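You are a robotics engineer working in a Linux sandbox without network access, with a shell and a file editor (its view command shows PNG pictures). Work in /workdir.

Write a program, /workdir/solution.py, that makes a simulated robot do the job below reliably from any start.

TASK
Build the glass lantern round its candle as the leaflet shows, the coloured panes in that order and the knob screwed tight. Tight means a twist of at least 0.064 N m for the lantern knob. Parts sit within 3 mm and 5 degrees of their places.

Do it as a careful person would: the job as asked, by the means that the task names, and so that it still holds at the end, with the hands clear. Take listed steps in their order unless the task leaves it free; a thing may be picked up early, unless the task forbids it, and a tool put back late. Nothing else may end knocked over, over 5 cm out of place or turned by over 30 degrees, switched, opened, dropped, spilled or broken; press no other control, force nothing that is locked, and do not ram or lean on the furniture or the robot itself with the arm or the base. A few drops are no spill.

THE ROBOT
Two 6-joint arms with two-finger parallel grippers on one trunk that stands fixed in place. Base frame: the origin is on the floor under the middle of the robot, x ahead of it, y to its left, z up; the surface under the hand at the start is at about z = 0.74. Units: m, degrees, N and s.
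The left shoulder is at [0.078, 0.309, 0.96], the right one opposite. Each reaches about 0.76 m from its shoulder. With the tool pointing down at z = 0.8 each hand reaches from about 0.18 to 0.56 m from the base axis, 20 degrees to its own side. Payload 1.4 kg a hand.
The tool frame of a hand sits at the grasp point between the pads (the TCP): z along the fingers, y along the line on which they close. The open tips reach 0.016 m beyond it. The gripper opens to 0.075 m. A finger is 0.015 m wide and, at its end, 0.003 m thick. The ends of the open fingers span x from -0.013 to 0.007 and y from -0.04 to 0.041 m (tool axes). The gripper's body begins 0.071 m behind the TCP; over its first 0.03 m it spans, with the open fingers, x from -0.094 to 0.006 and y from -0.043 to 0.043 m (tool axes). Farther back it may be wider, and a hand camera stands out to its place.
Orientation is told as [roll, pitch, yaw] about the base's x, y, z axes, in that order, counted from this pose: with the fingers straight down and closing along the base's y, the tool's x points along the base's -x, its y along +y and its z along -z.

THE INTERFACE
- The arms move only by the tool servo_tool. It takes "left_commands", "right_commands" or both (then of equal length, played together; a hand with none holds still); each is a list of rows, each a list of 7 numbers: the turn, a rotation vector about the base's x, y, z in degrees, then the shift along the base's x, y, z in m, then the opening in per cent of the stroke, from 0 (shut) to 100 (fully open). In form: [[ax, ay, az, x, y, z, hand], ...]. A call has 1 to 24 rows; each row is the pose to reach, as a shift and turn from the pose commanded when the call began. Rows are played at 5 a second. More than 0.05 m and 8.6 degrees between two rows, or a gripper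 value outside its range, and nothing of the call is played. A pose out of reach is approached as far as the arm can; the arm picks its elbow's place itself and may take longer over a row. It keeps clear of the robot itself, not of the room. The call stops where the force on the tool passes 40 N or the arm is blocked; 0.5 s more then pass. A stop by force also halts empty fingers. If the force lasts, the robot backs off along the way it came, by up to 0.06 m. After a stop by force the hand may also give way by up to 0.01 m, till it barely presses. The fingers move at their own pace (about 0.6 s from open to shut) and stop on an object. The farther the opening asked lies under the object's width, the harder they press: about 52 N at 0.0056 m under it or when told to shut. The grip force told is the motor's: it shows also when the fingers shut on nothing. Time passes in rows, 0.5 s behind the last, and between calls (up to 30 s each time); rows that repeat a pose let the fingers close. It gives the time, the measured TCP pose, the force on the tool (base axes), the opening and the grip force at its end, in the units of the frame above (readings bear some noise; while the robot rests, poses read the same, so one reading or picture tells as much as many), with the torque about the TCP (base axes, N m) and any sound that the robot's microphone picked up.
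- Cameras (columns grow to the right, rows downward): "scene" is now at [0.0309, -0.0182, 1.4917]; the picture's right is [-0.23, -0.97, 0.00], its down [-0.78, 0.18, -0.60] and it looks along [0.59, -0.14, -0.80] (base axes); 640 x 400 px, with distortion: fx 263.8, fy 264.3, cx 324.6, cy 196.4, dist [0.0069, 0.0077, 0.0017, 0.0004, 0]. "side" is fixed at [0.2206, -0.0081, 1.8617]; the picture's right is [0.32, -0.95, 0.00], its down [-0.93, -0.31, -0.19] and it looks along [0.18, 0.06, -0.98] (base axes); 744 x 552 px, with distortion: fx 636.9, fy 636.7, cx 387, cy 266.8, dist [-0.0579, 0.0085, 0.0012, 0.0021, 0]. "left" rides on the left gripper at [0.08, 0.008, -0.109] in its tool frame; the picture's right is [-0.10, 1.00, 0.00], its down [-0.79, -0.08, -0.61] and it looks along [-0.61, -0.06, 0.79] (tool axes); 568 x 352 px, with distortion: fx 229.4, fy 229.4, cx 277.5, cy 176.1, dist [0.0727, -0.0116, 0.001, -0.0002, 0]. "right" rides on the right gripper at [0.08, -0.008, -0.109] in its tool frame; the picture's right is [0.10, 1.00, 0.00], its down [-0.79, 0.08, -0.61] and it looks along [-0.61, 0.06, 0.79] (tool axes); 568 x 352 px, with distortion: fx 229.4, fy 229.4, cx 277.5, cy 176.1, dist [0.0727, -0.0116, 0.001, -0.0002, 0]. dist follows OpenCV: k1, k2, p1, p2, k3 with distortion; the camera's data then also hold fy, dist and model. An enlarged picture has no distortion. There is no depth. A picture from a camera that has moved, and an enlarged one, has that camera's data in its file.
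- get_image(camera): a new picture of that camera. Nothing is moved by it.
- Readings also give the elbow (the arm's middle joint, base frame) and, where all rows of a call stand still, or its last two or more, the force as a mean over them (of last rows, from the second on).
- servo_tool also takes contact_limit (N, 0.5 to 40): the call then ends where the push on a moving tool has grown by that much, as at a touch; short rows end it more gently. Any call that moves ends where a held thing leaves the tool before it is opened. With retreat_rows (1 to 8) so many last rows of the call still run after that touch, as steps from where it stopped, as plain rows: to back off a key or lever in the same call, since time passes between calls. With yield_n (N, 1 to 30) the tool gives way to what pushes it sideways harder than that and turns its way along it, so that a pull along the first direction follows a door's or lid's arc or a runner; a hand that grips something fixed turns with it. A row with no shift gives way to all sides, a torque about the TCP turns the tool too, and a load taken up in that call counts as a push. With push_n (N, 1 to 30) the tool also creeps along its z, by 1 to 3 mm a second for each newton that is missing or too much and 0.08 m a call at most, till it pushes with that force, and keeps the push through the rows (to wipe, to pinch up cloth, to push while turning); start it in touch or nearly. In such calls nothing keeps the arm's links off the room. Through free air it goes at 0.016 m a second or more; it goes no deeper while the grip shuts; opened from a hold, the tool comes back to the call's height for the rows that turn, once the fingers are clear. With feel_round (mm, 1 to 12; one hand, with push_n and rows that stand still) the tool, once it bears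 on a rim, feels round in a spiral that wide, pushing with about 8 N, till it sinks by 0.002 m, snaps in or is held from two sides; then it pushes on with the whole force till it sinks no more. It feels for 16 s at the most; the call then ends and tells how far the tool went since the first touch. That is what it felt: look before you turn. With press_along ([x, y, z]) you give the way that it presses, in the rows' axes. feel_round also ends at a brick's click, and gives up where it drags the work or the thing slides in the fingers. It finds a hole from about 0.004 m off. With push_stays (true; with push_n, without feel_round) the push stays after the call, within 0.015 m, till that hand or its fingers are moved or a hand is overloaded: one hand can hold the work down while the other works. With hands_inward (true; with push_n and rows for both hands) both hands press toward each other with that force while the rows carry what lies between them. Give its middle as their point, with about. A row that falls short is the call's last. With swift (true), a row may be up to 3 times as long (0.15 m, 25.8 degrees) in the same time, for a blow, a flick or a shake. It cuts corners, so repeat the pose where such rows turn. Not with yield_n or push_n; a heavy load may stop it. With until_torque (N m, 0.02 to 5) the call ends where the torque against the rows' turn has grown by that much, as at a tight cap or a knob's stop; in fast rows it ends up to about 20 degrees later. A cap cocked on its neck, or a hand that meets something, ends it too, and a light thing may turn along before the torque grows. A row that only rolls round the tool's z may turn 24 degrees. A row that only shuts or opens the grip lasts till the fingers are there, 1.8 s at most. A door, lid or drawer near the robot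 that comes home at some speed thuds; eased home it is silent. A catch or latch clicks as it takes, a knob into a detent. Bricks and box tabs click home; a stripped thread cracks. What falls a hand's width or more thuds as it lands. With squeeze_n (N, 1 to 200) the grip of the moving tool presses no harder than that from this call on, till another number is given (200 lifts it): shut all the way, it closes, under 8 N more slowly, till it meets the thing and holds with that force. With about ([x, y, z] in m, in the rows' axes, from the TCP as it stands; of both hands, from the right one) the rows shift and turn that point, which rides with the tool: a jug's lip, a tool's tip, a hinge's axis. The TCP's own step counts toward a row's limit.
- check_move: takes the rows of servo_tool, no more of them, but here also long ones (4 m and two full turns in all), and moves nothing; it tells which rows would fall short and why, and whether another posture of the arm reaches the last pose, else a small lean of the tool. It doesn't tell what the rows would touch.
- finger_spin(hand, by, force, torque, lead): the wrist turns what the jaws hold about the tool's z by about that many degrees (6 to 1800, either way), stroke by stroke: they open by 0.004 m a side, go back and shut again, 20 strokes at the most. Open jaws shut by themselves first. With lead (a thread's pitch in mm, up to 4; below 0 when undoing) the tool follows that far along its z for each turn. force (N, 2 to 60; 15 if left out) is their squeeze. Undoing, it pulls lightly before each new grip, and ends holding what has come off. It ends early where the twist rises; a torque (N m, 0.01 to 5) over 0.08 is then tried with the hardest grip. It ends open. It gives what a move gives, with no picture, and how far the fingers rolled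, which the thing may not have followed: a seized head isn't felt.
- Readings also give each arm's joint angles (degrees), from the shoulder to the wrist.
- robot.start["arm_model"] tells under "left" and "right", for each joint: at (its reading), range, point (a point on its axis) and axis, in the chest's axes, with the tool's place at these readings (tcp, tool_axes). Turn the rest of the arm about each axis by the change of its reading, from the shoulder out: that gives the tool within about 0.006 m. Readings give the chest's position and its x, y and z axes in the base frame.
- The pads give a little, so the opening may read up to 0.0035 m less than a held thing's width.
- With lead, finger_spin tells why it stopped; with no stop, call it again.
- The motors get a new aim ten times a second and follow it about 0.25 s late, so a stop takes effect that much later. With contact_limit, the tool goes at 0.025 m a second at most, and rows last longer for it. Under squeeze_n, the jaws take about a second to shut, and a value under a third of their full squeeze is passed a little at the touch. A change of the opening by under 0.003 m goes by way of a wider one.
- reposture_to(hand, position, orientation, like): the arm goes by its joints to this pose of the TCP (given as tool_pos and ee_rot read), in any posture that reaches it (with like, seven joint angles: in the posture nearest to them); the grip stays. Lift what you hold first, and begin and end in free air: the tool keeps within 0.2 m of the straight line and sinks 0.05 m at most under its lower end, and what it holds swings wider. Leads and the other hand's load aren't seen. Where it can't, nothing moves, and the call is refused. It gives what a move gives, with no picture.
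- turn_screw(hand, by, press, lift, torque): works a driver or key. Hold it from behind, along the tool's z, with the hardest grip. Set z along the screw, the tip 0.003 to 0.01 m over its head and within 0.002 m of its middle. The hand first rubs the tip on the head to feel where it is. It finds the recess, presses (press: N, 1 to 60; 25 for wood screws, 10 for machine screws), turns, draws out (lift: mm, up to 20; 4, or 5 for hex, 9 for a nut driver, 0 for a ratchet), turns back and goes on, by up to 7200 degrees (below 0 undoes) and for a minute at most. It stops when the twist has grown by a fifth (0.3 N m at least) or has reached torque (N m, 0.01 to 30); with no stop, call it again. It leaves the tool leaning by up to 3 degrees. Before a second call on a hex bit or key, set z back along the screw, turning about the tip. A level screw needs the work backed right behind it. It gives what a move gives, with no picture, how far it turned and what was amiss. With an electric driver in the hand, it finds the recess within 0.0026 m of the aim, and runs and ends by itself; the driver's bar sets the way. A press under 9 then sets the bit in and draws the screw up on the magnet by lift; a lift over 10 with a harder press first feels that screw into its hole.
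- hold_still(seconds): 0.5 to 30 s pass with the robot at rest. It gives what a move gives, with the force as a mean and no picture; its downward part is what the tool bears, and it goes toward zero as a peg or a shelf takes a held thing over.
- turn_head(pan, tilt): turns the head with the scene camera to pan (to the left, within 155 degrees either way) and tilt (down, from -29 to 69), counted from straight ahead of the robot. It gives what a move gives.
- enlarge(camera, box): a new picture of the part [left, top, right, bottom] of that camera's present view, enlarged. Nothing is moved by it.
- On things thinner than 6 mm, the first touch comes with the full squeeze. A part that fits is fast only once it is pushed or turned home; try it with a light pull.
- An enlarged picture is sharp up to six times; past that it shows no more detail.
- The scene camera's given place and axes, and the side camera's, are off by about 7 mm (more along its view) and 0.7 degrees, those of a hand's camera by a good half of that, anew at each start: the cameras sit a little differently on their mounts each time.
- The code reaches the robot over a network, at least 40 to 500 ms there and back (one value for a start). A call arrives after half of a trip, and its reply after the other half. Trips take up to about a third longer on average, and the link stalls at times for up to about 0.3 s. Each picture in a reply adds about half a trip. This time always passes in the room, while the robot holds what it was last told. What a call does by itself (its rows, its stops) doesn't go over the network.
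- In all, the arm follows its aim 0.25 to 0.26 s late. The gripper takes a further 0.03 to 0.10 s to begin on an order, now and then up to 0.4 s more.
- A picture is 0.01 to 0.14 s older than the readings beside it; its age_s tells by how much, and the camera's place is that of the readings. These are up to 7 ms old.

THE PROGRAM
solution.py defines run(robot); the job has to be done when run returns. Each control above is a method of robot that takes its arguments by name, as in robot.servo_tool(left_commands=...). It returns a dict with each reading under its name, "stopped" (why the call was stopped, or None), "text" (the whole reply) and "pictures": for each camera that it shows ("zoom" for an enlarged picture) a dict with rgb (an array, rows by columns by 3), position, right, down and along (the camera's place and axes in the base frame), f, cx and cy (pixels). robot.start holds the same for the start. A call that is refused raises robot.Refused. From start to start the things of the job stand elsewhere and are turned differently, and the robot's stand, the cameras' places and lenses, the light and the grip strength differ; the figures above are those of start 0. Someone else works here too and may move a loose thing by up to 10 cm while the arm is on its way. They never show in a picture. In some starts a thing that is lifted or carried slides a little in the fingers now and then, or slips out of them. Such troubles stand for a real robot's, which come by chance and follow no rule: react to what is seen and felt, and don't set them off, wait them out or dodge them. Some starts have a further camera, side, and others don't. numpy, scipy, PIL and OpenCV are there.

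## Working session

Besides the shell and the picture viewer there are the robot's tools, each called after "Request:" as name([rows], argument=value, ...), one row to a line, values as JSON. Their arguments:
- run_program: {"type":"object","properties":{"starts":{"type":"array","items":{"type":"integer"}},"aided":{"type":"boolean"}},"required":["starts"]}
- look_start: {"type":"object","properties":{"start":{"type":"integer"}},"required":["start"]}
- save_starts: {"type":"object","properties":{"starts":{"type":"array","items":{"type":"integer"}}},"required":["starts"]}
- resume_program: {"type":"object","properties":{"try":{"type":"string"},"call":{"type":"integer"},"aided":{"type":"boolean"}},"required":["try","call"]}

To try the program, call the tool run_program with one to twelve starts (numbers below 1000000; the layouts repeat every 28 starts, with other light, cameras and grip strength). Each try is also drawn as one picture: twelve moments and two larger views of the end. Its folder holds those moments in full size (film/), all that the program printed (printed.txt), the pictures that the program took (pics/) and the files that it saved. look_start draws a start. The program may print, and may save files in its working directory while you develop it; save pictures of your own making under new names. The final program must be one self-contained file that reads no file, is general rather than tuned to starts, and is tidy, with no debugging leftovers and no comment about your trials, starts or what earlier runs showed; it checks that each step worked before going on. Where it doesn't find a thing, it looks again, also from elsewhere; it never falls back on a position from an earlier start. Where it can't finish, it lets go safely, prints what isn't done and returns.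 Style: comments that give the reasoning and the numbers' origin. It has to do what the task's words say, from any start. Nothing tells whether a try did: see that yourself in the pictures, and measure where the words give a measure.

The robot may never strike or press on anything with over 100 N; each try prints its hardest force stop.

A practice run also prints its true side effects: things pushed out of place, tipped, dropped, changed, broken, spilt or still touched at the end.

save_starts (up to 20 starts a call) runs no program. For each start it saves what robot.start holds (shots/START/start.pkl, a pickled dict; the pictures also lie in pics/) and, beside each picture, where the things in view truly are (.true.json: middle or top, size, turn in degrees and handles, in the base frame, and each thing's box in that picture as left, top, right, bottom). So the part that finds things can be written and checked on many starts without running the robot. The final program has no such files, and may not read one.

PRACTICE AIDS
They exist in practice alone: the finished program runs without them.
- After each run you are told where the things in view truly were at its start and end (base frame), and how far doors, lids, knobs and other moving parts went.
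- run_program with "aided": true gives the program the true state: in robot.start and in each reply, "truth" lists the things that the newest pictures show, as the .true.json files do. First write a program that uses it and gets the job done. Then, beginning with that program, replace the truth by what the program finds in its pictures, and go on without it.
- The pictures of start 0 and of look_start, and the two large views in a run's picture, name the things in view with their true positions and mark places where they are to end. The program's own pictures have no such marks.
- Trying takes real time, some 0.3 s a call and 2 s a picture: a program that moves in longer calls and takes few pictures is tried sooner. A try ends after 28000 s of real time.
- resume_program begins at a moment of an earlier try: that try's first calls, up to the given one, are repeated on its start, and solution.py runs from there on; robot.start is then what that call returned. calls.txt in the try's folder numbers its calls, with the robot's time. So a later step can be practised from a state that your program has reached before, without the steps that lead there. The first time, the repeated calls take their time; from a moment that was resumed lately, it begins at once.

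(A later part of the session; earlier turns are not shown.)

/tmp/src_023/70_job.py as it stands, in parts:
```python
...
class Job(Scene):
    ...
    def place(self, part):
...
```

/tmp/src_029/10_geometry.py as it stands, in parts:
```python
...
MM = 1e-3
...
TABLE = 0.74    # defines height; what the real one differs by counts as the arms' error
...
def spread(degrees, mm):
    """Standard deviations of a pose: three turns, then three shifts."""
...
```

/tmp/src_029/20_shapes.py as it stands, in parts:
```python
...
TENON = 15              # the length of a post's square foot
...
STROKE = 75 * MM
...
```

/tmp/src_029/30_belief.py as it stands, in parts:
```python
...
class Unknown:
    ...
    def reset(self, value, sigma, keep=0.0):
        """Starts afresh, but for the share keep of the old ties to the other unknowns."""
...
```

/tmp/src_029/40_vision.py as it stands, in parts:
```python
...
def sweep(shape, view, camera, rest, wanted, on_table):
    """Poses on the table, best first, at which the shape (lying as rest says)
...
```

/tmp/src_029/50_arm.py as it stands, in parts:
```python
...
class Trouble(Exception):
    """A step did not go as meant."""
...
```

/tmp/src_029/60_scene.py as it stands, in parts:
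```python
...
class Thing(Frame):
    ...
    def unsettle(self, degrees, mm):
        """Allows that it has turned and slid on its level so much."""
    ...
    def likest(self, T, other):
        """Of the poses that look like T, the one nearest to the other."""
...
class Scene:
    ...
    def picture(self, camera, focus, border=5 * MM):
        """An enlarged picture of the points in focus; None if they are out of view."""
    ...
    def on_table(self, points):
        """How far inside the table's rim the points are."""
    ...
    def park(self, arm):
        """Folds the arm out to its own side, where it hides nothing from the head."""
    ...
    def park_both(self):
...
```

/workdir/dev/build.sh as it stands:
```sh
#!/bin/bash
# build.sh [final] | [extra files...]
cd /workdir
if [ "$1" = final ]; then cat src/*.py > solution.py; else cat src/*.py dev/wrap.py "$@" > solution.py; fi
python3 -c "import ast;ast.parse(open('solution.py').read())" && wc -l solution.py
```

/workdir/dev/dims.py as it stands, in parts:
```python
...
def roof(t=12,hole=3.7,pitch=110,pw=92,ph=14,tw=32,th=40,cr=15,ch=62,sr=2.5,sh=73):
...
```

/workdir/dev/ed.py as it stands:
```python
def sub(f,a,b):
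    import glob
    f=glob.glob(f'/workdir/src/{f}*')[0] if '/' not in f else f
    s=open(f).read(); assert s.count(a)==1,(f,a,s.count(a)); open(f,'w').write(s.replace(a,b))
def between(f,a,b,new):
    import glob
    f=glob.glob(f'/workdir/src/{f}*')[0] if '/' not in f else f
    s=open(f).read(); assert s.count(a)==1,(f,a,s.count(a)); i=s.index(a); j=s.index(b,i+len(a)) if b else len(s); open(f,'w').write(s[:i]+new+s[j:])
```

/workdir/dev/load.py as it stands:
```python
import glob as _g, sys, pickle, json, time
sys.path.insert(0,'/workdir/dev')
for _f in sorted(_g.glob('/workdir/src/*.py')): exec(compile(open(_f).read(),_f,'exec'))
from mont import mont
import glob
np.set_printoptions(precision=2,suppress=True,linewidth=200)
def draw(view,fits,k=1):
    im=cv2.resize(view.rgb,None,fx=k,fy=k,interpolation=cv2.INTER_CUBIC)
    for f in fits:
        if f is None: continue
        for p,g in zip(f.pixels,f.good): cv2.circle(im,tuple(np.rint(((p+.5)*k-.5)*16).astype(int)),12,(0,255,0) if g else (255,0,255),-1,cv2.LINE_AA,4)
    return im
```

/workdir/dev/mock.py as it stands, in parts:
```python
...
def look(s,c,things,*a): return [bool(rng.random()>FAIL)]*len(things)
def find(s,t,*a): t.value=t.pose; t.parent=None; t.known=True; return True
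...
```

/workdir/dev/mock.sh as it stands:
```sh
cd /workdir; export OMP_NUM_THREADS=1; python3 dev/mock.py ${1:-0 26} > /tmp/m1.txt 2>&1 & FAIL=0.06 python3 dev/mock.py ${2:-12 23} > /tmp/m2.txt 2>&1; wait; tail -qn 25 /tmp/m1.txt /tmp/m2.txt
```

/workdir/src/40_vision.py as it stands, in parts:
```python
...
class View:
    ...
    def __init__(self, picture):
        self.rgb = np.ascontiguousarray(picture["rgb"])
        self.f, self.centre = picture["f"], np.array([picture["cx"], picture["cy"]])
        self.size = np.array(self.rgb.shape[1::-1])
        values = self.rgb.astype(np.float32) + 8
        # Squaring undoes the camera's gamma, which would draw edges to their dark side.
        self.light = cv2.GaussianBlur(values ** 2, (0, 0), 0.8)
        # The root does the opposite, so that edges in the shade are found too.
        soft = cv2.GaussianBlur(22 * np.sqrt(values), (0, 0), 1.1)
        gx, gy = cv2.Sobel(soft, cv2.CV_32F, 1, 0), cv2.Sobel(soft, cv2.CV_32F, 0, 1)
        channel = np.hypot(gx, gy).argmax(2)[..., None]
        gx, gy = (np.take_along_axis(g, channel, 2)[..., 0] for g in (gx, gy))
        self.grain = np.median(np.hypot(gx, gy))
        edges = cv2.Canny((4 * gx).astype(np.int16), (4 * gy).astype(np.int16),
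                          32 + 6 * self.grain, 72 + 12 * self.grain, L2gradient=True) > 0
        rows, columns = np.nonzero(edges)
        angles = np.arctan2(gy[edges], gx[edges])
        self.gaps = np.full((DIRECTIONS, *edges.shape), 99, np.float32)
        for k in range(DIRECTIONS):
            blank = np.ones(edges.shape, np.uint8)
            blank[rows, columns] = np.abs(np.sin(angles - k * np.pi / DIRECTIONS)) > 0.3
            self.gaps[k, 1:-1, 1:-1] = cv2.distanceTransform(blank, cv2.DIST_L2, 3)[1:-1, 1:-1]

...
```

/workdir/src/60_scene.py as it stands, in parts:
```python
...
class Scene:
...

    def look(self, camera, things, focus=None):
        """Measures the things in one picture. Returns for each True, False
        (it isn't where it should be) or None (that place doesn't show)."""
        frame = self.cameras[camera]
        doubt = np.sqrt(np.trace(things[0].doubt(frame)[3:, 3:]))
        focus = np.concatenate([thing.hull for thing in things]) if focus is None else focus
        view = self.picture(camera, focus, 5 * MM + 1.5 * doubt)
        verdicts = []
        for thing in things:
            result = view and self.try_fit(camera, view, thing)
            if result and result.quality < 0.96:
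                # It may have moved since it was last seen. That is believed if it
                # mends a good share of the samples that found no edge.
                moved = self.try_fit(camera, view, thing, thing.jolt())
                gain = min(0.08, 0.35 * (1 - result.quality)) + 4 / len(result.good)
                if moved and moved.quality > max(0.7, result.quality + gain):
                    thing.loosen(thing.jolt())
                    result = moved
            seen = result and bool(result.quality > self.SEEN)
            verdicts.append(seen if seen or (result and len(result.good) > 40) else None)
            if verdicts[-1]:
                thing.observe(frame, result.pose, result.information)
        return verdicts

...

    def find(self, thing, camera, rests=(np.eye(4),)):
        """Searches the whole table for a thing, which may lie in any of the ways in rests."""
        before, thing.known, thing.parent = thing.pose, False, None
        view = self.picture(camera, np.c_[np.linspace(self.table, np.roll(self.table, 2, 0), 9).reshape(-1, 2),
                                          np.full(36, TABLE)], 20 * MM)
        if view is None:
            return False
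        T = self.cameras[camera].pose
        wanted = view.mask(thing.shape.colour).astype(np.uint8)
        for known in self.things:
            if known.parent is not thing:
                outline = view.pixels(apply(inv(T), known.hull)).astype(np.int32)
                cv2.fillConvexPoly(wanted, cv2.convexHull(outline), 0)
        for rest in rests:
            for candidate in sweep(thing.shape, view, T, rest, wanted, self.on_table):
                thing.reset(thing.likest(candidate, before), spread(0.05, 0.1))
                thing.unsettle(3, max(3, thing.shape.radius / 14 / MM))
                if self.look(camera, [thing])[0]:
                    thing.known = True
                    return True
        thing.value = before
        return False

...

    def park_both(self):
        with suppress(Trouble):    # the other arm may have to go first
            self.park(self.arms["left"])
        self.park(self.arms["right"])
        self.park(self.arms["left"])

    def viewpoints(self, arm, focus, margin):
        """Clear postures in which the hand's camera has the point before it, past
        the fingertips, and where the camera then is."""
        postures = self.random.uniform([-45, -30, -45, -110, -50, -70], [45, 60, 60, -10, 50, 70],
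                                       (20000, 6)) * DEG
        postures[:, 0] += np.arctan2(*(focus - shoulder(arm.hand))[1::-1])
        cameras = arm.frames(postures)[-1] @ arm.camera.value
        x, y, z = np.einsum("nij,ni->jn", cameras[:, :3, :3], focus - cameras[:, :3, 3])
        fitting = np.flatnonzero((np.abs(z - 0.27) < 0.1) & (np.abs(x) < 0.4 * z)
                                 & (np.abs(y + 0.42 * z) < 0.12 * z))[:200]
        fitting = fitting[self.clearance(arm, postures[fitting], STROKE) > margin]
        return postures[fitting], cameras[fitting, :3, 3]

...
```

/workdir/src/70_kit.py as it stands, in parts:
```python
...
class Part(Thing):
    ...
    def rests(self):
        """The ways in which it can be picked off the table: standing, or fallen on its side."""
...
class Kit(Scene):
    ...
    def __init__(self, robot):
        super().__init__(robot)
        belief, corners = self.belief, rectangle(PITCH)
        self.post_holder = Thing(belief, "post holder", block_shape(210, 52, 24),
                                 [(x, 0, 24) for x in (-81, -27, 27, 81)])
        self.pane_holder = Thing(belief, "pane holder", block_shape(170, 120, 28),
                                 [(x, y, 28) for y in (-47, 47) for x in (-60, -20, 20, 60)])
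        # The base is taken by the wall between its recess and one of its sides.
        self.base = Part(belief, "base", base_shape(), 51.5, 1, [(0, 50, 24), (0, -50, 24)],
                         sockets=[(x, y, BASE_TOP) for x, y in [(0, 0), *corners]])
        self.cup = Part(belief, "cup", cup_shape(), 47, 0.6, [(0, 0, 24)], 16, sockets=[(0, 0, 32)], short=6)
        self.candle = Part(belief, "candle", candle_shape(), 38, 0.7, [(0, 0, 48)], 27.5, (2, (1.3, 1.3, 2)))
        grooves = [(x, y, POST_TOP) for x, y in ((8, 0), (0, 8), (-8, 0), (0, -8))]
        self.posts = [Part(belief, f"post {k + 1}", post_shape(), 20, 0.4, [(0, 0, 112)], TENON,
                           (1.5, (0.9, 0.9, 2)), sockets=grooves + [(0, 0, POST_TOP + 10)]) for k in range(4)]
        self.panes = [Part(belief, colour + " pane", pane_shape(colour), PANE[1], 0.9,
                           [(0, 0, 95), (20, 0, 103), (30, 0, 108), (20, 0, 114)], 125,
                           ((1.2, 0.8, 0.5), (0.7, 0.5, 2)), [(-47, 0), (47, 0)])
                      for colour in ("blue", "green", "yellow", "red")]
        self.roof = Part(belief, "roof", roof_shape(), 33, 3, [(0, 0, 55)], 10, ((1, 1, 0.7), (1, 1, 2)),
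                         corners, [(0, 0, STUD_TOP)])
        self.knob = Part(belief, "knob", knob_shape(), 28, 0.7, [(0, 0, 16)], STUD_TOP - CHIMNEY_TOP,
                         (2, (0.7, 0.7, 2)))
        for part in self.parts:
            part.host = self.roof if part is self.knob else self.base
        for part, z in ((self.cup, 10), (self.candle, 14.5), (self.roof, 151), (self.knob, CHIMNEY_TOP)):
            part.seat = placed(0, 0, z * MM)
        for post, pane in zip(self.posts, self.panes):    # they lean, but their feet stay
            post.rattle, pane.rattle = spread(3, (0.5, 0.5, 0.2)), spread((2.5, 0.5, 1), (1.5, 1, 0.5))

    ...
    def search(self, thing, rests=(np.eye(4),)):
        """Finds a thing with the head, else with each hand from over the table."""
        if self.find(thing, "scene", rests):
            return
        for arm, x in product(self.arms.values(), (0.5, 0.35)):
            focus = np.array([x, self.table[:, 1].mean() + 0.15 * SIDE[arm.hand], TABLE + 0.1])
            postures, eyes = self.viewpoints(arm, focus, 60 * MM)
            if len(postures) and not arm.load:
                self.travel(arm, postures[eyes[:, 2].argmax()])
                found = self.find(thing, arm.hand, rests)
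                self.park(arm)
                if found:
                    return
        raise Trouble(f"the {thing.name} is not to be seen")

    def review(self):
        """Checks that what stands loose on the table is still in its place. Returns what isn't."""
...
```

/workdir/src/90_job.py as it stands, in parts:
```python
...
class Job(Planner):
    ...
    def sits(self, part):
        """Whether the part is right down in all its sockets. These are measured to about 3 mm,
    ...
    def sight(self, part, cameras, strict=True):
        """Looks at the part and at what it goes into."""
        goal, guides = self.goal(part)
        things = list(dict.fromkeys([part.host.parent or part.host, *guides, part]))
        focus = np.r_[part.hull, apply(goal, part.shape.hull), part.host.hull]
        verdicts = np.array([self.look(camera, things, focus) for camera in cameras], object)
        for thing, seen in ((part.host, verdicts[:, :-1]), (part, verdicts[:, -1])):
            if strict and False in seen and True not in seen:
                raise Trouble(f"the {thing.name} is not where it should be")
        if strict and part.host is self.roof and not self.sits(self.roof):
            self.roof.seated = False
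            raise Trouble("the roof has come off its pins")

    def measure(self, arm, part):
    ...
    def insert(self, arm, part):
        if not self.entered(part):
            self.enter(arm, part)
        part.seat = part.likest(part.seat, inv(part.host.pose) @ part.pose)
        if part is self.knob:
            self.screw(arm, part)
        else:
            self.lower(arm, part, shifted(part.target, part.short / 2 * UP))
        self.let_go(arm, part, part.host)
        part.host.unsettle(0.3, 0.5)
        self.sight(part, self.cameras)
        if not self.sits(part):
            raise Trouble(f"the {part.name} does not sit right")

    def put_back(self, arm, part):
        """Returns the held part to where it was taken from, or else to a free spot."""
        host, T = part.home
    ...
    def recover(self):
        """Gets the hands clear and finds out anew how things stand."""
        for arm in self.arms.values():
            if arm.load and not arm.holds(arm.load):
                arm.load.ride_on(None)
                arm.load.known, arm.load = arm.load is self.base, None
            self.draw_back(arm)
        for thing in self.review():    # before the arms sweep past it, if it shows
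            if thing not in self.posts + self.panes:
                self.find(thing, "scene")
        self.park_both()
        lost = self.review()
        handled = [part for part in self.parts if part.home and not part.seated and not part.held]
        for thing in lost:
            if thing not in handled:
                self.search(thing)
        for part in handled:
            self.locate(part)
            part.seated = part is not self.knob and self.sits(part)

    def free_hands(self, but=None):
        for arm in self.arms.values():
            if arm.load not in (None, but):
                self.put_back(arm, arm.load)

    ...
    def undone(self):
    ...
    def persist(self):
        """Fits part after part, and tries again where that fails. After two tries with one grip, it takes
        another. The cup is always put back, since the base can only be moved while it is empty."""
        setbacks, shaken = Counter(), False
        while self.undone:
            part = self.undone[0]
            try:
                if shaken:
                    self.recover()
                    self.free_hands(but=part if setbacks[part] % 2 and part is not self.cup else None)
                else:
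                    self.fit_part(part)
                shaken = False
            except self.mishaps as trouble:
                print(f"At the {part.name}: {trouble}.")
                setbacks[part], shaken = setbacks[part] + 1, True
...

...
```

```bash
cd /workdir; cp -r src /tmp/src_032; python3 - <<'E'
exec(open('/workdir/dev/ed.py').read())
sub('40','cv2.DIST_L2, 3)[1:-1, 1:-1]','cv2.DIST_L2, 3)[1:-1, 1:-1].clip(0, 99)')
sub('60','''    def look(self, camera, things, focus=None):
        """Measures the things in one picture. Returns for each True, False
        (it isn't where it should be) or None (that place doesn't show)."""''','''    def look(self, camera, things, focus=None, surplus=0):
        """Measures the things in one picture. Returns for each True, False (it isn't where it should
        be) or None (that place doesn't show). surplus asks for so many more samples on edges."""''')
sub('60','bool(result.quality > self.SEEN)','bool(result.quality > self.SEEN + surplus / len(result.good))')
between('60','    def find(self','        if view is None:','''    def find(self, thing, camera, rests=(np.eye(4),), beyond=0):
        """Searches the table, and so far beyond its rim, for a thing that may lie in any of the ways in rests."""
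        before, thing.known, thing.parent = thing.pose, False, None
        diagonals = np.linspace(self.table, np.roll(self.table, 2, 0), 9).reshape(-1, 2)
        view = self.picture(camera, np.insert(diagonals, 2, TABLE, 1), 20 * MM + beyond)
''')
between('60','''        for rest in rests:
            for candidate in sweep''','''        thing.value = before''','''        candidates = [candidate for rest in rests for candidate in
                      sweep(thing.shape, view, T, rest, wanted, lambda spots: self.on_table(spots) + beyond)]
        # Among so many places a few edges will fit by chance, so this asks more than a check of one place.
        for surplus, candidate in product((35, 17), candidates):
            thing.reset(thing.likest(candidate, before), spread(0.05, 0.1))
            thing.unsettle(3, max(3, thing.shape.radius / 14 / MM))    # about the sweep's steps
            if self.look(camera, [thing], surplus=surplus)[0]:
                thing.known = True
                return True
''')
between('60','    def park_both(self):','    def viewpoints','''    def park_all(self, arms):
        for arm in arms:
            with suppress(Trouble):    # the other arm may have to go first
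                self.park(arm)
        for arm in arms:
            self.park(arm)

''')
sub('70','self.park_both()','self.park_all(self.arms.values())')
sub('90','''            self.park_both()
        names''','''            self.park_all(self.arms.values())
        names''')
sub('90','''        for thing in self.review():    # before the arms sweep past it, if it shows
            if thing not in self.posts + self.panes:
                self.find(thing, "scene")
        self.park_both()
''','''        lost = self.review()
        for thing in lost:    # before the arms sweep past it, if it shows
            if thing not in self.posts + self.panes:
                self.find(thing, "scene")
        # A hand with a part makes way only if it must: what falls off the table is gone.
        self.park_all([arm for arm in self.arms.values() if not (arm.load and all(thing.known for thing in lost))])
''')
sub('70','''        """Finds a thing with the head, else with each hand from over the table."""''','''        """Finds a thing with the head, else with each hand from over the table, else on the tables beside it."""''')
sub('70','''        raise Trouble(f"the {thing.name} is not to be seen")''','''        if not self.find(thing, "scene", rests, beyond=0.2):
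            raise Trouble(f"the {thing.name} is not to be seen")''')
sub('90','''        if strict and part.host is self.roof and not self.sits(self.roof):
            self.roof.seated = False
            raise Trouble("the roof has come off its pins")
''','''        if strict and part.host is self.roof:
            self.check_roof(self.entered)

    def check_roof(self, test):
        """The knob takes on its thread at a touch, and lifts the roof if the hand then rises."""
        self.roof.seated = test(self.roof)
        if not self.roof.seated:
            raise Trouble("the roof has come off its pins")
''')
sub('90','''            raise Trouble(f"the {part.name} does not sit right")
''','''            raise Trouble(f"the {part.name} does not sit right")
        if part is self.knob:
            self.check_roof(self.sits)
''')
sub('70','''20, 0.4, [(0, 0, 112)], TENON,
                           (1.5,''','''20, 0.4, [(0, 0, 112), (-5, 0, 112)], TENON,
                           (1.5,''')
E
grep -n "park_both" src/* dev/*.py; cat dev/mock.py; sed -n 1,60p dev/t_find.py
```

```text
# crude dry run: ideal arms, every look succeeds (or fails at random)
exec(open('/workdir/dev/plan28.py').read().split("if __name__")[0])
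LOG=[]
def say(*a): LOG.append(' '.join(map(str,a)))
def checkpoint(*a): say('CK',a[1])
class Refused(Exception): pass
class R:
    start={}
    Refused=Refused
    def reposture_to(s,**k): raise Refused
    def servo_tool(s,**k):
        h='left' if 'left_commands' in k else 'right'; rows=np.array(k[h+'_commands']); a=s.J.arms[h]; T0=forward(h,a.command); D.calls+=1
        assert np.isfinite(rows).all() and 0<len(rows)<=24
        Ts=[T0]+[pose(turn(r[:3]*DEG)@T0[:3,:3],T0[:3,3]+r[3:6]) for r in rows]
        for A,B in zip(Ts,Ts[1:]):
            d=to_twist(inv(A)@B); assert norm(d[:3])<8.6*DEG and norm(d[3:])<.05,d
        s.t+=len(rows)*.2+.8
        T=Ts[-1]; q=inverse(h,T)/DEG; S=SIDE[h]; w=rows[-1,6]/100*STROKE; P=apply(T,PAD)
        if w==0: w=(a.load or min([s.J.base]+s.J.parts,key=lambda p:min(norm(apply(p.pose@t@g,PAD)-P) for g in p.grips[::17] for t in p.turns))).width
        spin=turn_vector(T[:3,:3]@T0[:3,:3].T)[2]; kn=s.J.knob; tq=0
        if kn.parent is s.J.roof and rows[-1,6]==0:
            kn.value=kn.value.copy(); kn.value[2,3]=max(.064,kn.value[2,3]+spin/6.28*.001); tq=.25*(kn.value[2,3]<=.064)
        def rd(h,T,w):
            q=inverse(h,T)/DEG; S=SIDE[h]
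            return {h+'_width':w,h+'_tool_pos':T[:3,3],h+'_ee_rot':Rotation.from_matrix(T[:3,:3]@TOOL_DOWN).as_euler('xyz',degrees=True),h+'_joint angles':[-S*q[0],q[1],0,q[2]+90,q[3]+90,S*q[4]+90,S*q[5]],h+'_ft_force':[0,0,0],h+'_ft_torque':[0,0,tq]}
        return {'stopped':None,'text':'',**rd(h,T,w),**rd(a.other.hand,forward(a.other.hand,a.other.motors),a.other.width)}
rng=np.random.default_rng(1); FAIL=float(os.environ.get('FAIL',0))
def look(s,c,things,*a): return [bool(rng.random()>FAIL)]*len(things)
def find(s,t,*a): t.value=t.pose; t.parent=None; t.known=True; return True
Scene.look=look; Scene.find=find; Job.survey=lambda s:None; LAG[:]*=.3; STIFFNESS[:]=1e4
for n in map(int,sys.argv[1:]):
    J=make(n); r=R(); r.J=J; r.t=0; J.robot=r; t0=time.time(); LOG.clear(); D.calls=0
    for a in J.arms.values(): a.robot=r; a.command=a.motors
    for p in J.posts: p.seat=None
    try: J.build()
    except Exception: print(*LOG[-2:],*[l for l in traceback.format_exc().split('\n') if '/src/' in l][-3:],traceback.format_exc().split('\n')[-2],sep='\n')
    print(n,'calls',D.calls,'t',round(r.t),'cpu',round(time.time()-t0),flush=True); open(f'/tmp/mock{n}.txt','w').write('\n'.join(LOG))
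exec(open('/workdir/dev/load.py').read())
class Fake:
    def __init__(s,L):
        s.Z=[e['pictures']['zoom'] for e in L if e['kind']=='zoom'];e=[e for e in L if e['kind']=='img'][0]
        s.start=dict(pickle.load(open('shots/0/start.pkl','rb')));s.start['pictures']['scene']=e['pictures']['scene']
    def enlarge(s,camera,box):
        p=s.start['pictures']['scene'];k=640/(box[2]-box[0]);best=p
        for z in s.Z:
            c=(np.reshape(box,(2,2))-[p['cx'],p['cy']])*z['f']/p['f']+[z['cx'],z['cy']]
            m=(c[1]-c[0])*.2
            if (c[0]+m>0).all() and (c[1]-m<[640,397]).all(): best=z
        f=p['f']*k;cx,cy=(p['cx']-box[0])*k,(p['cy']-box[1])*k;a=f/best['f']
        return {'pictures':{'zoom':{**p,'f':f,'cx':cx,'cy':cy,'rgb':cv2.warpAffine(best['rgb'],np.array([[a,0,cx-a*best['cx']],[0,a,cy-a*best['cy']]]),(640,400),flags=cv2.INTER_CUBIC)}}}
ims=[]
for f in sorted(glob.glob('runs/011*/log.pkl')):
    L=pickle.load(open(f,'rb'));S=Scene(Fake(L));t=time.time();v=S.overview();out=[];Q=[]
    tf=S.try_fit
    def logged(*a): r=tf(*a);Q.append(r and round(float(r.quality),2));return r
    S.try_fit=logged
    for n,sh in (('leaflet',leaflet_shape()),('roof',roof_shape()),('base',base_shape()),('pane holder',block_shape(170,120,28)),('post holder',block_shape(210,52,24)),('candle',candle_shape()),('cup',cup_shape()),('knob',knob_shape())):
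        th=S.add(n,sh);Q.clear();ok=S.find(th,v);out.append((n[:6],*Q))
    print(f,'%.1f'%(time.time()-t),out);im=v.rgb.copy()
    for th in S.things:
        for p in v.pixels(apply(inv(S.cameras['scene'].pose),th.hull)): cv2.circle(im,tuple(p.round().astype(int)),1,(0,255,0) if th.known else (255,0,255),-1)
    ims.append(im)
mont(ims,'view/a.png',3,560)
```

```bash
cd /workdir; python3 - <<'E'
exec(open('/workdir/dev/ed.py').read())
sub('90','''    def free_hands(self, but=None):
        for arm in self.arms.values():
            if arm.load not in (None, but):''','''    def free_hands(self, but=()):
        for arm in self.arms.values():
            if arm.load and arm.load not in but:''')
sub('90','''                    self.free_hands(but=part if setbacks[part] % 2 and part is not self.cup else None)''',
'''                    self.free_hands(but=[due for due in self.undone[:1] if setbacks[due] % 2 and due is not self.cup])''')
sub('/workdir/dev/mock.py','def look(s,c,things,*a)','def look(s,c,things,*a,**k)')
sub('/workdir/dev/mock.py','def find(s,t,*a)','def find(s,t,*a,**k)')
E
cat > dev/x_drop.py <<'E'
# practice only: lets go of chosen parts in mid-carry, to exercise the recovery
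START=int(os.getcwd().split('start')[-1])
DROPS=PLAN.get(START,{})
_carry=Job.carry
class Dropper:
    def __init__(s,r,arm,k): s.r,s.arm,s.k,s.Refused=r,arm,k,r.Refused
    def servo_tool(s,**k):
        s.arm.robot=s.r; key=s.arm.hand+'_commands'; rows=k[key]; n=min(s.k,len(rows)-3)
        w=min(100,100*(s.arm.width+.012)/STROKE)
        rows=rows[:n]+[r[:6]+[w] for r in rows[n:n+2]]+[rows[n+1][:6]+[x] for x in (w,w,w,0,0,0,0)]
        r=dict(s.r.servo_tool(**{key:rows})); r['stopped']='TEST DROP'; return r
def carry_(s,arm,part,T=None):
    key='post' if part in s.posts else 'pane' if part in s.panes else part.name
    if DROPS.get(key) and T is None: arm.robot=Dropper(arm.robot,arm,DROPS[key].pop(0))
    return _carry(s,arm,part,T)
Job.carry=carry_
_fp=Job.fit_part
def fp_(s,part):
    _fp(s,part)
    if not any(DROPS.values()): raise SystemError('test done at '+part.name)
Job.fit_part=fp_
E
cat > /tmp/x_plan.py <<'E'
PLAN={0:{'post':[5]},2:{'post':[8]},4:{'post':[11]},6:{'cup':[6,9,12]},8:{'cup':[11,8]},10:{'candle':[7,10,13]},12:{'candle':[12,9]},14:{'post':[3,6]}}
E
bash dev/build.sh; bash dev/mock.sh 0 12; bash dev/build.sh /tmp/x_plan.py dev/x_drop.py
```

```text
2273 solution.py
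The lantern is built and its knob is tight.
0 calls 254 t 764 cpu 41
At the cup: the base does not follow the hand.
At the yellow pane: the yellow pane is not where it was.
At the yellow pane: the yellow pane is not where it was.
At the roof: the roof is not where it was.
The lantern is built and its knob is tight.
12 calls 287 t 855 cpu 24
2295 solution.py
```

Request:
run_program(starts=[0,2,4,6,8,10,12,14], aided=true)

```text
start 0: the program ran to its end; ended at 906 s after 677 calls; force stops 0; side effects: none; picture: runs/033_start0/film.png
truly, at the start (base frame, m): lantern base middle [0.542, -0.06, 0.753], turned -97.0 degrees; grooved post middle [0.377, 0.224, 0.824], turned -99.0 degrees; grooved post middle [0.368, 0.17, 0.824], turned -99.0 degrees; grooved post middle [0.36, 0.117, 0.824], turned -99.0 degrees; grooved post middle [0.351, 0.064, 0.824], turned -99.0 degrees; red glass pane middle [0.558, 0.123, 0.809], turned 4.0 degrees; yellow glass pane middle [0.553, 0.203, 0.809], turned 4.0 degrees; green glass pane middle [0.561, 0.081, 0.809], turned 4.0 degrees; blue glass pane middle [0.556, 0.161, 0.809], turned 4.0 degrees; brass candle cup middle [0.352, -0.295, 0.756], turned 34.0 degrees; cream pillar candle middle [0.4, -0.121, 0.778], turned 85.0 degrees; lantern roof middle [0.505, -0.306, 0.776], turned -71.0 degrees; lantern knob middle [0.449, -0.185, 0.754], turned 88.0 degrees; red centring cap middle [0.524, 0.55, 0.747], turned -90.0 degrees; blue centring cap middle [0.524, 0.635, 0.747], turned -90.0 degrees; post holder middle [0.364, 0.144, 0.752], turned -99.0 degrees
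truly, at the end (base frame, m): lantern base middle [0.426, -0.034, 0.753], turned -78.0 degrees; grooved post middle [0.377, 0.224, 0.824], turned -99.0 degrees; grooved post middle [0.368, 0.17, 0.824], turned -99.0 degrees; grooved post middle [0.36, 0.117, 0.824], turned -99.0 degrees; grooved post middle [0.463, -0.06, 0.776], turned 2.0 degrees; red glass pane middle [0.558, 0.123, 0.809], turned 4.0 degrees; yellow glass pane middle [0.553, 0.203, 0.809], turned 4.0 degrees; green glass pane middle [0.561, 0.081, 0.809], turned 4.0 degrees; blue glass pane middle [0.556, 0.161, 0.809], turned 4.0 degrees; brass candle cup middle [0.427, -0.034, 0.766], turned 57.0 degrees; cream pillar candle middle [0.428, -0.033, 0.793], turned 97.0 degrees; lantern roof middle [0.505, -0.306, 0.776], turned -71.0 degrees; lantern knob middle [0.449, -0.185, 0.754], turned 88.0 degrees; pink face cloth middle [0.43, -0.589, 0.757], its own corners [[0.424, -0.498, 0.743], [0.391, -0.613, 0.743], [0.5, -0.617, 0.753], [0.522, -0.501, 0.743]], 42% lying open; purple votive candle middle [0.374, -0.74, 0.774], turned -90.0 degrees; purple votive candle middle [0.374, -0.815, 0.774], turned -90.0 degrees
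At the post 1: the right arm TEST DROP.
At the post 1: the post 1 is not to be seen.
At the post 1: the post 1 is not to be seen.
At the post 1: the post 1 is not to be seen.
At the post 1: the post 1 is not to be seen.
At the post 1: the post 1 is not to be seen.
At the post 1: the post 1 is not to be seen.
At the post 1: the post 1 is not to be seen.
At the post 1: something has been moved.
At the post 1: the post 1 is not to be seen.
Giving up: the post 1 could not be fitted.
Not fitted: post 1, post 4, post 3, post 2, blue pane, green pane, yellow pane, red pane, roof, knob.

start 2: the program ran to its end; ended at 419 s after 268 calls; force stops 0; side effects: none; picture: runs/033_start2/film.png
truly, at the start (base frame, m): lantern base middle [0.544, 0.037, 0.753], turned -9.0 degrees; grooved post middle [0.345, 0.352, 0.824], turned -86.0 degrees; grooved post middle [0.348, 0.298, 0.824], turned -86.0 degrees; grooved post middle [0.352, 0.244, 0.824], turned -86.0 degrees; grooved post middle [0.355, 0.19, 0.824], turned -86.0 degrees; red glass pane middle [0.603, 0.263, 0.809], turned 38.0 degrees; yellow glass pane middle [0.554, 0.327, 0.809], turned 38.0 degrees; green glass pane middle [0.629, 0.23, 0.809], turned 38.0 degrees; blue glass pane middle [0.58, 0.293, 0.809], turned 38.0 degrees; brass candle cup middle [0.384, -0.154, 0.756], turned -13.0 degrees; cream pillar candle middle [0.395, 0.058, 0.778], turned -21.0 degrees; lantern roof middle [0.584, -0.167, 0.776], turned 100.0 degrees; lantern knob middle [0.451, -0.145, 0.754], turned -30.0 degrees; post holder middle [0.35, 0.271, 0.752], turned -86.0 degrees; red centring cap middle [0.524, 0.7, 0.747], turned -90.0 degrees
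truly, at the end (base frame, m): lantern base middle [0.42, 0.087, 0.753], turned 19.0 degrees; grooved post middle [0.345, 0.352, 0.824], turned -86.0 degrees; grooved post middle [0.412, 0.224, 0.766], turned -176.0 degrees; grooved post middle [0.352, 0.244, 0.824], turned -86.0 degrees; grooved post middle [0.355, 0.189, 0.824], turned -85.0 degrees; red glass pane middle [0.603, 0.263, 0.809], turned 38.0 degrees; yellow glass pane middle [0.554, 0.327, 0.809], turned 38.0 degrees; green glass pane middle [0.629, 0.23, 0.809], turned 38.0 degrees; blue glass pane middle [0.58, 0.293, 0.809], turned 38.0 degrees; brass candle cup middle [0.42, 0.088, 0.766], turned 17.0 degrees; cream pillar candle middle [0.421, 0.089, 0.793], turned -24.0 degrees; lantern roof middle [0.584, -0.167, 0.776], turned 100.0 degrees; lantern knob middle [0.451, -0.145, 0.754], turned -30.0 degrees; purple votive candle middle [0.374, -0.59, 0.774], turned -90.0 degrees; purple votive candle middle [0.374, -0.665, 0.774], turned -90.0 degrees; pink face cloth middle [0.43, -0.438, 0.757], its own corners [[0.424, -0.348, 0.743], [0.392, -0.463, 0.743], [0.5, -0.467, 0.753], [0.522, -0.351, 0.743]], 42% lying open
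At the post 2: the left arm TEST DROP.
At the post 2: neither hand can take the post 2 to its place.
At the post 2: neither hand can take the post 2 to its place.
At the post 2: neither hand can take the post 2 to its place.
At the post 2: neither hand can take the post 2 to its place.
At the post 2: neither hand can take the post 2 to its place.
At the post 2: neither hand can take the post 2 to its place.
At the post 2: neither hand can take the post 2 to its place.
At the post 2: neither hand can take the post 2 to its place.
At the post 2: neither hand can take the post 2 to its place.
Giving up: the post 2 could not be fitted.
Not fitted: post 2, post 3, post 4, post 1, blue pane, green pane, yellow pane, red pane, roof, knob.

start 4: the program ran to its end; ended at 381 s after 213 calls; force stops 0; side effects: none; picture: runs/033_start4/film.png
truly, at the start (base frame, m): lantern base middle [0.484, 0.106, 0.753], turned -96.0 degrees; grooved post middle [0.332, 0.376, 0.824], turned -92.0 degrees; grooved post middle [0.33, 0.322, 0.824], turned -92.0 degrees; grooved post middle [0.329, 0.268, 0.824], turned -92.0 degrees; grooved post middle [0.327, 0.214, 0.824], turned -92.0 degrees; red glass pane middle [0.485, 0.277, 0.809], turned -5.0 degrees; yellow glass pane middle [0.492, 0.357, 0.809], turned -5.0 degrees; green glass pane middle [0.481, 0.236, 0.809], turned -5.0 degrees; blue glass pane middle [0.488, 0.315, 0.809], turned -5.0 degrees; brass candle cup middle [0.35, 0.145, 0.756], turned 173.0 degrees; cream pillar candle middle [0.325, -0.222, 0.778], turned -162.0 degrees; lantern roof middle [0.513, -0.113, 0.776], turned 19.0 degrees; lantern knob middle [0.319, -0.155, 0.754], turned -167.0 degrees; post holder middle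 [0.33, 0.295, 0.752], turned -92.0 degrees; pane holder middle [0.487, 0.296, 0.754], turned -95.0 degrees
truly, at the end (base frame, m): lantern base middle [0.397, 0.046, 0.753], turned -73.0 degrees; grooved post middle [0.525, 0.181, 0.75], turned -160.0 degrees; grooved post middle [0.33, 0.322, 0.824], turned -92.0 degrees; grooved post middle [0.328, 0.268, 0.824], turned -91.0 degrees; grooved post middle [0.327, 0.214, 0.824], turned -91.0 degrees; red glass pane middle [0.485, 0.277, 0.809], turned -5.0 degrees; yellow glass pane middle [0.492, 0.357, 0.809], turned -5.0 degrees; green glass pane middle [0.482, 0.237, 0.809], turned -5.0 degrees; blue glass pane middle [0.488, 0.315, 0.809], turned -5.0 degrees; brass candle cup middle [0.397, 0.047, 0.766], turned -115.0 degrees; cream pillar candle middle [0.397, 0.048, 0.793], turned -137.0 degrees; lantern roof middle [0.513, -0.113, 0.776], turned 19.0 degrees; lantern knob middle [0.319, -0.155, 0.754], turned -167.0 degrees; purple votive candle middle [0.324, -0.59, 0.774], turned -90.0 degrees; purple votive candle middle [0.324, -0.665, 0.774], turned -90.0 degrees; pink face cloth middle [0.38, -0.438, 0.757], its own corners [[0.374, -0.348, 0.743], [0.342, -0.463, 0.743], [0.45, -0.467, 0.753], [0.472, -0.351, 0.743]], 42% lying open
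At the post 1: the left arm TEST DROP.
At the post 1: neither hand can take the post 1 to its place.
At the post 1: neither hand can take the post 1 to its place.
At the post 1: neither hand can take the post 1 to its place.
At the post 1: neither hand can take the post 1 to its place.
At the post 1: neither hand can take the post 1 to its place.
At the post 1: neither hand can take the post 1 to its place.
At the post 1: neither hand can take the post 1 to its place.
At the post 1: neither hand can take the post 1 to its place.
At the post 1: neither hand can take the post 1 to its place.
Giving up: the post 1 could not be fitted.
Not fitted: post 1, post 4, post 2, post 3, blue pane, green pane, yellow pane, red pane, roof, knob.

start 6: the program ran to its end; ended at 540 s after 427 calls; force stops 0; side effects: none; picture: runs/033_start6/film.png
truly, at the start (base frame, m): lantern base middle [0.445, 0.04, 0.753], turned 117.0 degrees; grooved post middle [0.374, 0.336, 0.824], turned -123.0 degrees; grooved post middle [0.345, 0.29, 0.824], turned -123.0 degrees; grooved post middle [0.315, 0.245, 0.824], turned -123.0 degrees; grooved post middle [0.285, 0.2, 0.824], turned -123.0 degrees; red glass pane middle [0.509, 0.244, 0.809], turned -3.0 degrees; yellow glass pane middle [0.513, 0.324, 0.809], turned -3.0 degrees; green glass pane middle [0.506, 0.202, 0.809], turned -3.0 degrees; blue glass pane middle [0.511, 0.282, 0.809], turned -3.0 degrees; brass candle cup middle [0.339, -0.153, 0.756], turned -6.0 degrees; cream pillar candle middle [0.287, 0.02, 0.778], turned 79.0 degrees; lantern roof middle [0.506, -0.188, 0.776], turned -49.0 degrees; lantern knob middle [0.278, -0.191, 0.754], turned 31.0 degrees; post holder middle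 [0.33, 0.268, 0.752], turned -123.0 degrees; pane holder middle [0.51, 0.263, 0.754], turned -93.0 degrees; pink face cloth middle [0.33, -0.439, 0.757], its own corners [[0.324, -0.348, 0.743], [0.291, -0.463, 0.743], [0.4, -0.467, 0.753], [0.422, -0.351, 0.743]], 42% lying open
truly, at the end (base frame, m): lantern base middle [0.364, 0.094, 0.753], turned 117.0 degrees; grooved post middle [0.374, 0.336, 0.824], turned -123.0 degrees; grooved post middle [0.345, 0.29, 0.824], turned -123.0 degrees; grooved post middle [0.315, 0.245, 0.824], turned -123.0 degrees; grooved post middle [0.285, 0.2, 0.824], turned -123.0 degrees; red glass pane middle [0.509, 0.244, 0.809], turned -3.0 degrees; yellow glass pane middle [0.513, 0.324, 0.809], turned -3.0 degrees; green glass pane middle [0.506, 0.202, 0.809], turned -3.0 degrees; blue glass pane middle [0.511, 0.282, 0.809], turned -3.0 degrees; brass candle cup middle [0.395, 0.052, 0.782], turned 144.0 degrees; cream pillar candle middle [0.287, 0.02, 0.778], turned 79.0 degrees; lantern roof middle [0.506, -0.188, 0.776], turned -49.0 degrees; lantern knob middle [0.278, -0.191, 0.754], turned 31.0 degrees; purple votive candle middle [0.274, -0.59, 0.774], turned -90.0 degrees; purple votive candle middle [0.274, -0.665, 0.774], turned -90.0 degrees; pink face cloth middle [0.33, -0.439, 0.757], its own corners [[0.324, -0.348, 0.743], [0.291, -0.463, 0.743], [0.4, -0.467, 0.753], [0.422, -0.351, 0.743]], 42% lying open
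At the cup: the right arm TEST DROP.
At the cup: the right arm TEST DROP.
At the cup: the left arm TEST DROP.
At the cup: the cup is not to be seen.
At the cup: the cup is not to be seen.
At the cup: neither hand can take the cup to its place.
At the cup: neither hand can take the cup to its place.
At the cup: neither hand can take the cup to its place.
At the cup: neither hand can take the cup to its place.
At the cup: neither hand can take the cup to its place.
Giving up: the cup could not be fitted.
Not fitted: cup, candle, post 2, post 1, post 4, post 3, blue pane, green pane, yellow pane, red pane, roof, knob.

start 8: the program ran to its end; ended at 547 s after 247 calls; force stops 0; side effects: none; picture: runs/033_start8/film.png
truly, at the start (base frame, m): lantern base middle [0.586, -0.139, 0.753], turned 107.0 degrees; grooved post middle [0.356, 0.193, 0.824], turned -74.0 degrees; grooved post middle [0.371, 0.141, 0.824], turned -74.0 degrees; grooved post middle [0.386, 0.089, 0.824], turned -74.0 degrees; grooved post middle [0.4, 0.037, 0.824], turned -74.0 degrees; red glass pane middle [0.575, 0.092, 0.809], turned 30.0 degrees; yellow glass pane middle [0.535, 0.161, 0.809], turned 30.0 degrees; green glass pane middle [0.596, 0.056, 0.809], turned 30.0 degrees; blue glass pane middle [0.556, 0.125, 0.809], turned 30.0 degrees; brass candle cup middle [0.364, -0.253, 0.756], turned 52.0 degrees; cream pillar candle middle [0.421, -0.1, 0.778], turned -101.0 degrees; lantern roof middle [0.59, -0.328, 0.776], turned 86.0 degrees; lantern knob middle [0.411, -0.354, 0.754], turned 132.0 degrees; red centring cap middle [0.524, 0.55, 0.747], turned -90.0 degrees; post holder middle [0.378, 0.115, 0.752], turned -74.0 degrees; blue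 centring cap middle [0.524, 0.635, 0.747], turned -90.0 degrees
truly, at the end (base frame, m): lantern base middle [0.401, -0.125, 0.753], turned 82.0 degrees; grooved post middle [0.356, 0.193, 0.824], turned -74.0 degrees; grooved post middle [0.371, 0.141, 0.824], turned -74.0 degrees; grooved post middle [0.386, 0.089, 0.824], turned -74.0 degrees; grooved post middle [0.4, 0.037, 0.824], turned -74.0 degrees; red glass pane middle [0.575, 0.092, 0.809], turned 30.0 degrees; yellow glass pane middle [0.535, 0.161, 0.809], turned 30.0 degrees; green glass pane middle [0.596, 0.056, 0.809], turned 30.0 degrees; blue glass pane middle [0.556, 0.125, 0.809], turned 30.0 degrees; brass candle cup middle [0.4, -0.123, 0.777], turned 31.0 degrees; cream pillar candle middle [0.465, -0.277, 0.778], turned -132.0 degrees; lantern roof middle [0.59, -0.328, 0.776], turned 86.0 degrees; lantern knob middle [0.411, -0.354, 0.754], turned 132.0 degrees; pink face cloth middle [0.43, -0.589, 0.757], its own corners [[0.424, -0.498, 0.743], [0.391, -0.613, 0.743], [0.5, -0.617, 0.753], [0.522, -0.501, 0.743]], 42% lying open; purple votive candle middle [0.374, -0.74, 0.774], turned -90.0 degrees; purple votive candle middle [0.374, -0.815, 0.774], turned -90.0 degrees
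At the cup: the right arm TEST DROP.
At the cup: neither hand can take the cup to its place.
At the cup: neither hand can take the cup to its place.
At the cup: neither hand can take the cup to its place.
At the cup: neither hand can take the cup to its place.
At the cup: neither hand can take the cup to its place.
At the cup: neither hand can take the cup to its place.
At the cup: neither hand can take the cup to its place.
At the cup: neither hand can take the cup to its place.
At the cup: neither hand can take the cup to its place.
Giving up: the cup could not be fitted.
Not fitted: cup, candle, post 4, post 3, post 2, post 1, blue pane, green pane, yellow pane, red pane, roof, knob.

start 10: the program ran to its end; ended at 383 s after 176 calls; force stops 0; side effects: none; picture: runs/033_start10/film.png
truly, at the start (base frame, m): lantern base middle [0.546, 0.054, 0.753], turned 63.0 degrees; grooved post middle [0.389, 0.251, 0.824], turned -94.0 degrees; grooved post middle [0.385, 0.198, 0.824], turned -94.0 degrees; grooved post middle [0.381, 0.144, 0.824], turned -94.0 degrees; grooved post middle [0.377, 0.09, 0.824], turned -94.0 degrees; red glass pane middle [0.614, 0.26, 0.809], turned -18.0 degrees; yellow glass pane middle [0.638, 0.335, 0.809], turned -18.0 degrees; green glass pane middle [0.601, 0.22, 0.809], turned -18.0 degrees; blue glass pane middle [0.625, 0.296, 0.809], turned -18.0 degrees; brass candle cup middle [0.376, -0.214, 0.756], turned -29.0 degrees; cream pillar candle middle [0.403, 0.006, 0.778], turned -107.0 degrees; lantern roof middle [0.532, -0.16, 0.776], turned 67.0 degrees; lantern knob middle [0.343, -0.079, 0.754], turned 144.0 degrees; post holder middle [0.383, 0.171, 0.752], turned -94.0 degrees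; red centring cap middle [0.524, 0.7, 0.747], turned -90.0 degrees
truly, at the end (base frame, m): lantern base middle [0.514, 0.09, 0.753], turned 16.0 degrees; grooved post middle [0.389, 0.251, 0.824], turned -94.0 degrees; grooved post middle [0.385, 0.198, 0.824], turned -94.0 degrees; grooved post middle [0.381, 0.144, 0.824], turned -94.0 degrees; grooved post middle [0.377, 0.09, 0.824], turned -94.0 degrees; red glass pane middle [0.614, 0.26, 0.809], turned -18.0 degrees; yellow glass pane middle [0.638, 0.335, 0.809], turned -18.0 degrees; green glass pane middle [0.601, 0.22, 0.809], turned -18.0 degrees; blue glass pane middle [0.625, 0.296, 0.809], turned -18.0 degrees; brass candle cup middle [0.515, 0.09, 0.766], turned -58.0 degrees; cream pillar candle middle [0.387, -0.066, 0.759], turned -175.0 degrees; lantern roof middle [0.533, -0.16, 0.776], turned 67.0 degrees; lantern knob middle [0.342, -0.079, 0.754], turned 144.0 degrees; purple votive candle middle [0.374, -0.59, 0.774], turned -90.0 degrees; purple votive candle middle [0.374, -0.665, 0.774], turned -90.0 degrees; pink face cloth middle [0.43, -0.438, 0.757], its own corners [[0.424, -0.348, 0.743], [0.392, -0.463, 0.743], [0.5, -0.467, 0.753], [0.522, -0.351, 0.743]], 42% lying open
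At the candle: the left arm TEST DROP.
At the candle: neither hand can take the candle to its place.
At the candle: neither hand can take the candle to its place.
At the candle: neither hand can take the candle to its place.
At the candle: neither hand can take the candle to its place.
At the candle: neither hand can take the candle to its place.
At the candle: neither hand can take the candle to its place.
At the candle: neither hand can take the candle to its place.
At the candle: neither hand can take the candle to its place.
At the candle: neither hand can take the candle to its place.
Giving up: the candle could not be fitted.
Not fitted: candle, post 1, post 4, post 2, post 3, blue pane, green pane, yellow pane, red pane, roof, knob.

start 12: the program ran to its end; ended at 839 s after 987 calls; force stops 0; side effects: none; picture: runs/033_start12/film.png
truly, at the start (base frame, m): lantern base middle [0.538, 0.148, 0.753], turned -81.0 degrees; grooved post middle [0.303, 0.34, 0.824], turned -93.0 degrees; grooved post middle [0.3, 0.286, 0.824], turned -93.0 degrees; grooved post middle [0.298, 0.233, 0.824], turned -93.0 degrees; grooved post middle [0.295, 0.179, 0.824], turned -93.0 degrees; red glass pane middle [0.474, 0.341, 0.809], turned 3.0 degrees; yellow glass pane middle [0.469, 0.42, 0.809], turned 3.0 degrees; green glass pane middle [0.476, 0.299, 0.809], turned 3.0 degrees; blue glass pane middle [0.472, 0.378, 0.809], turned 3.0 degrees; brass candle cup middle [0.336, -0.09, 0.756], turned 71.0 degrees; cream pillar candle middle [0.401, 0.018, 0.778], turned -80.0 degrees; lantern roof middle [0.56, -0.048, 0.776], turned -89.0 degrees; lantern knob middle [0.578, -0.164, 0.754], turned -174.0 degrees; post holder middle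 [0.299, 0.259, 0.752], turned -93.0 degrees; pane holder middle [0.473, 0.36, 0.754], turned -87.0 degrees; pink face cloth middle [0.38, -0.388, 0.757], its own corners [[0.374, -0.298, 0.743], [0.342, -0.413, 0.743], [0.45, -0.417, 0.753], [0.472, -0.301, 0.743]], 42% lying open
truly, at the end (base frame, m): lantern base middle [0.44, 0.156, 0.753], turned -70.0 degrees; grooved post middle [0.303, 0.34, 0.824], turned -93.0 degrees; grooved post middle [0.3, 0.286, 0.824], turned -93.0 degrees; grooved post middle [0.298, 0.233, 0.824], turned -93.0 degrees; grooved post middle [0.295, 0.179, 0.824], turned -93.0 degrees; red glass pane middle [0.474, 0.341, 0.809], turned 3.0 degrees; yellow glass pane middle [0.469, 0.42, 0.809], turned 3.0 degrees; green glass pane middle [0.476, 0.299, 0.809], turned 3.0 degrees; blue glass pane middle [0.472, 0.378, 0.809], turned 3.0 degrees; brass candle cup middle [0.439, 0.155, 0.766], turned 168.0 degrees; cream pillar candle middle [0.443, 0.174, 0.807], turned -102.0 degrees; lantern roof middle [0.56, -0.048, 0.776], turned -89.0 degrees; lantern knob middle [0.578, -0.164, 0.754], turned -174.0 degrees; purple votive candle middle [0.324, -0.54, 0.774], turned -90.0 degrees; purple votive candle middle [0.324, -0.615, 0.774], turned -90.0 degrees; pink face cloth middle [0.38, -0.388, 0.757], its own corners [[0.374, -0.298, 0.743], [0.342, -0.413, 0.743], [0.45, -0.417, 0.753], [0.472, -0.301, 0.743]], 42% lying open
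At the candle: the left arm TEST DROP.
At the candle: neither hand can take the candle to its place.
At the candle: the candle is not to be seen.
At the candle: the candle is not to be seen.
At the candle: the candle is not to be seen.
At the candle: the candle is not to be seen.
At the candle: the candle is not to be seen.
At the candle: the candle is not to be seen.
At the candle: the candle is not to be seen.
At the candle: the candle is not to be seen.
Giving up: the candle could not be fitted.
Not fitted: candle, post 3, post 2, post 1, post 4, blue pane, green pane, yellow pane, red pane, roof, knob.

start 14: the program ran to its end; ended at 411 s after 280 calls; force stops 0; side effects: none; picture: runs/033_start14/film.png
truly, at the start (base frame, m): lantern base middle [0.561, -0.029, 0.753], turned -168.0 degrees; grooved post middle [0.396, 0.265, 0.824], turned -89.0 degrees; grooved post middle [0.397, 0.211, 0.824], turned -89.0 degrees; grooved post middle [0.398, 0.157, 0.824], turned -89.0 degrees; grooved post middle [0.399, 0.103, 0.824], turned -89.0 degrees; red glass pane middle [0.53, 0.183, 0.809], turned 10.0 degrees; yellow glass pane middle [0.516, 0.262, 0.809], turned 10.0 degrees; green glass pane middle [0.538, 0.142, 0.809], turned 10.0 degrees; blue glass pane middle [0.524, 0.22, 0.809], turned 10.0 degrees; brass candle cup middle [0.346, 0.029, 0.756], turned -151.0 degrees; cream pillar candle middle [0.372, -0.04, 0.778], turned 96.0 degrees; lantern roof middle [0.449, -0.232, 0.776], turned 118.0 degrees; lantern knob middle [0.295, -0.167, 0.754], turned 15.0 degrees; red centring cap middle [0.474, 0.6, 0.747], turned -90.0 degrees; post holder middle [0.398, 0.184, 0.752], turned -89.0 degrees; blue centring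 cap middle [0.474, 0.685, 0.747], turned -90.0 degrees
truly, at the end (base frame, m): lantern base middle [0.344, -0.02, 0.753], turned 180.0 degrees; grooved post middle [0.396, 0.265, 0.824], turned -89.0 degrees; grooved post middle [0.397, 0.211, 0.824], turned -89.0 degrees; grooved post middle [0.346, 0.147, 0.767], turned -82.0 degrees; grooved post middle [0.398, 0.103, 0.824], turned -89.0 degrees; red glass pane middle [0.53, 0.183, 0.809], turned 10.0 degrees; yellow glass pane middle [0.516, 0.262, 0.809], turned 10.0 degrees; green glass pane middle [0.538, 0.142, 0.809], turned 10.0 degrees; blue glass pane middle [0.524, 0.22, 0.809], turned 10.0 degrees; brass candle cup middle [0.344, -0.02, 0.766], turned -143.0 degrees; cream pillar candle middle [0.345, -0.019, 0.793], turned 115.0 degrees; lantern roof middle [0.449, -0.232, 0.776], turned 118.0 degrees; lantern knob middle [0.295, -0.167, 0.754], turned 15.0 degrees; purple votive candle middle [0.324, -0.69, 0.774], turned -90.0 degrees; pink face cloth middle [0.38, -0.539, 0.757], its own corners [[0.374, -0.448, 0.743], [0.341, -0.563, 0.743], [0.45, -0.567, 0.753], [0.472, -0.451, 0.743]], 42% lying open; purple votive candle middle [0.324, -0.765, 0.774], turned -90.0 degrees
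At the post 3: the left arm TEST DROP.
At the post 3: neither hand can take the post 3 to its place.
At the post 3: neither hand can take the post 3 to its place.
At the post 3: neither hand can take the post 3 to its place.
At the post 3: neither hand can take the post 3 to its place.
At the post 3: neither hand can take the post 3 to its place.
At the post 3: neither hand can take the post 3 to its place.
At the post 3: neither hand can take the post 3 to its place.
At the post 3: neither hand can take the post 3 to its place.
At the post 3: neither hand can take the post 3 to its place.
Giving up: the post 3 could not be fitted.
Not fitted: post 3, post 4, post 1, post 2, blue pane, green pane, yellow pane, red pane, roof, knob.
```

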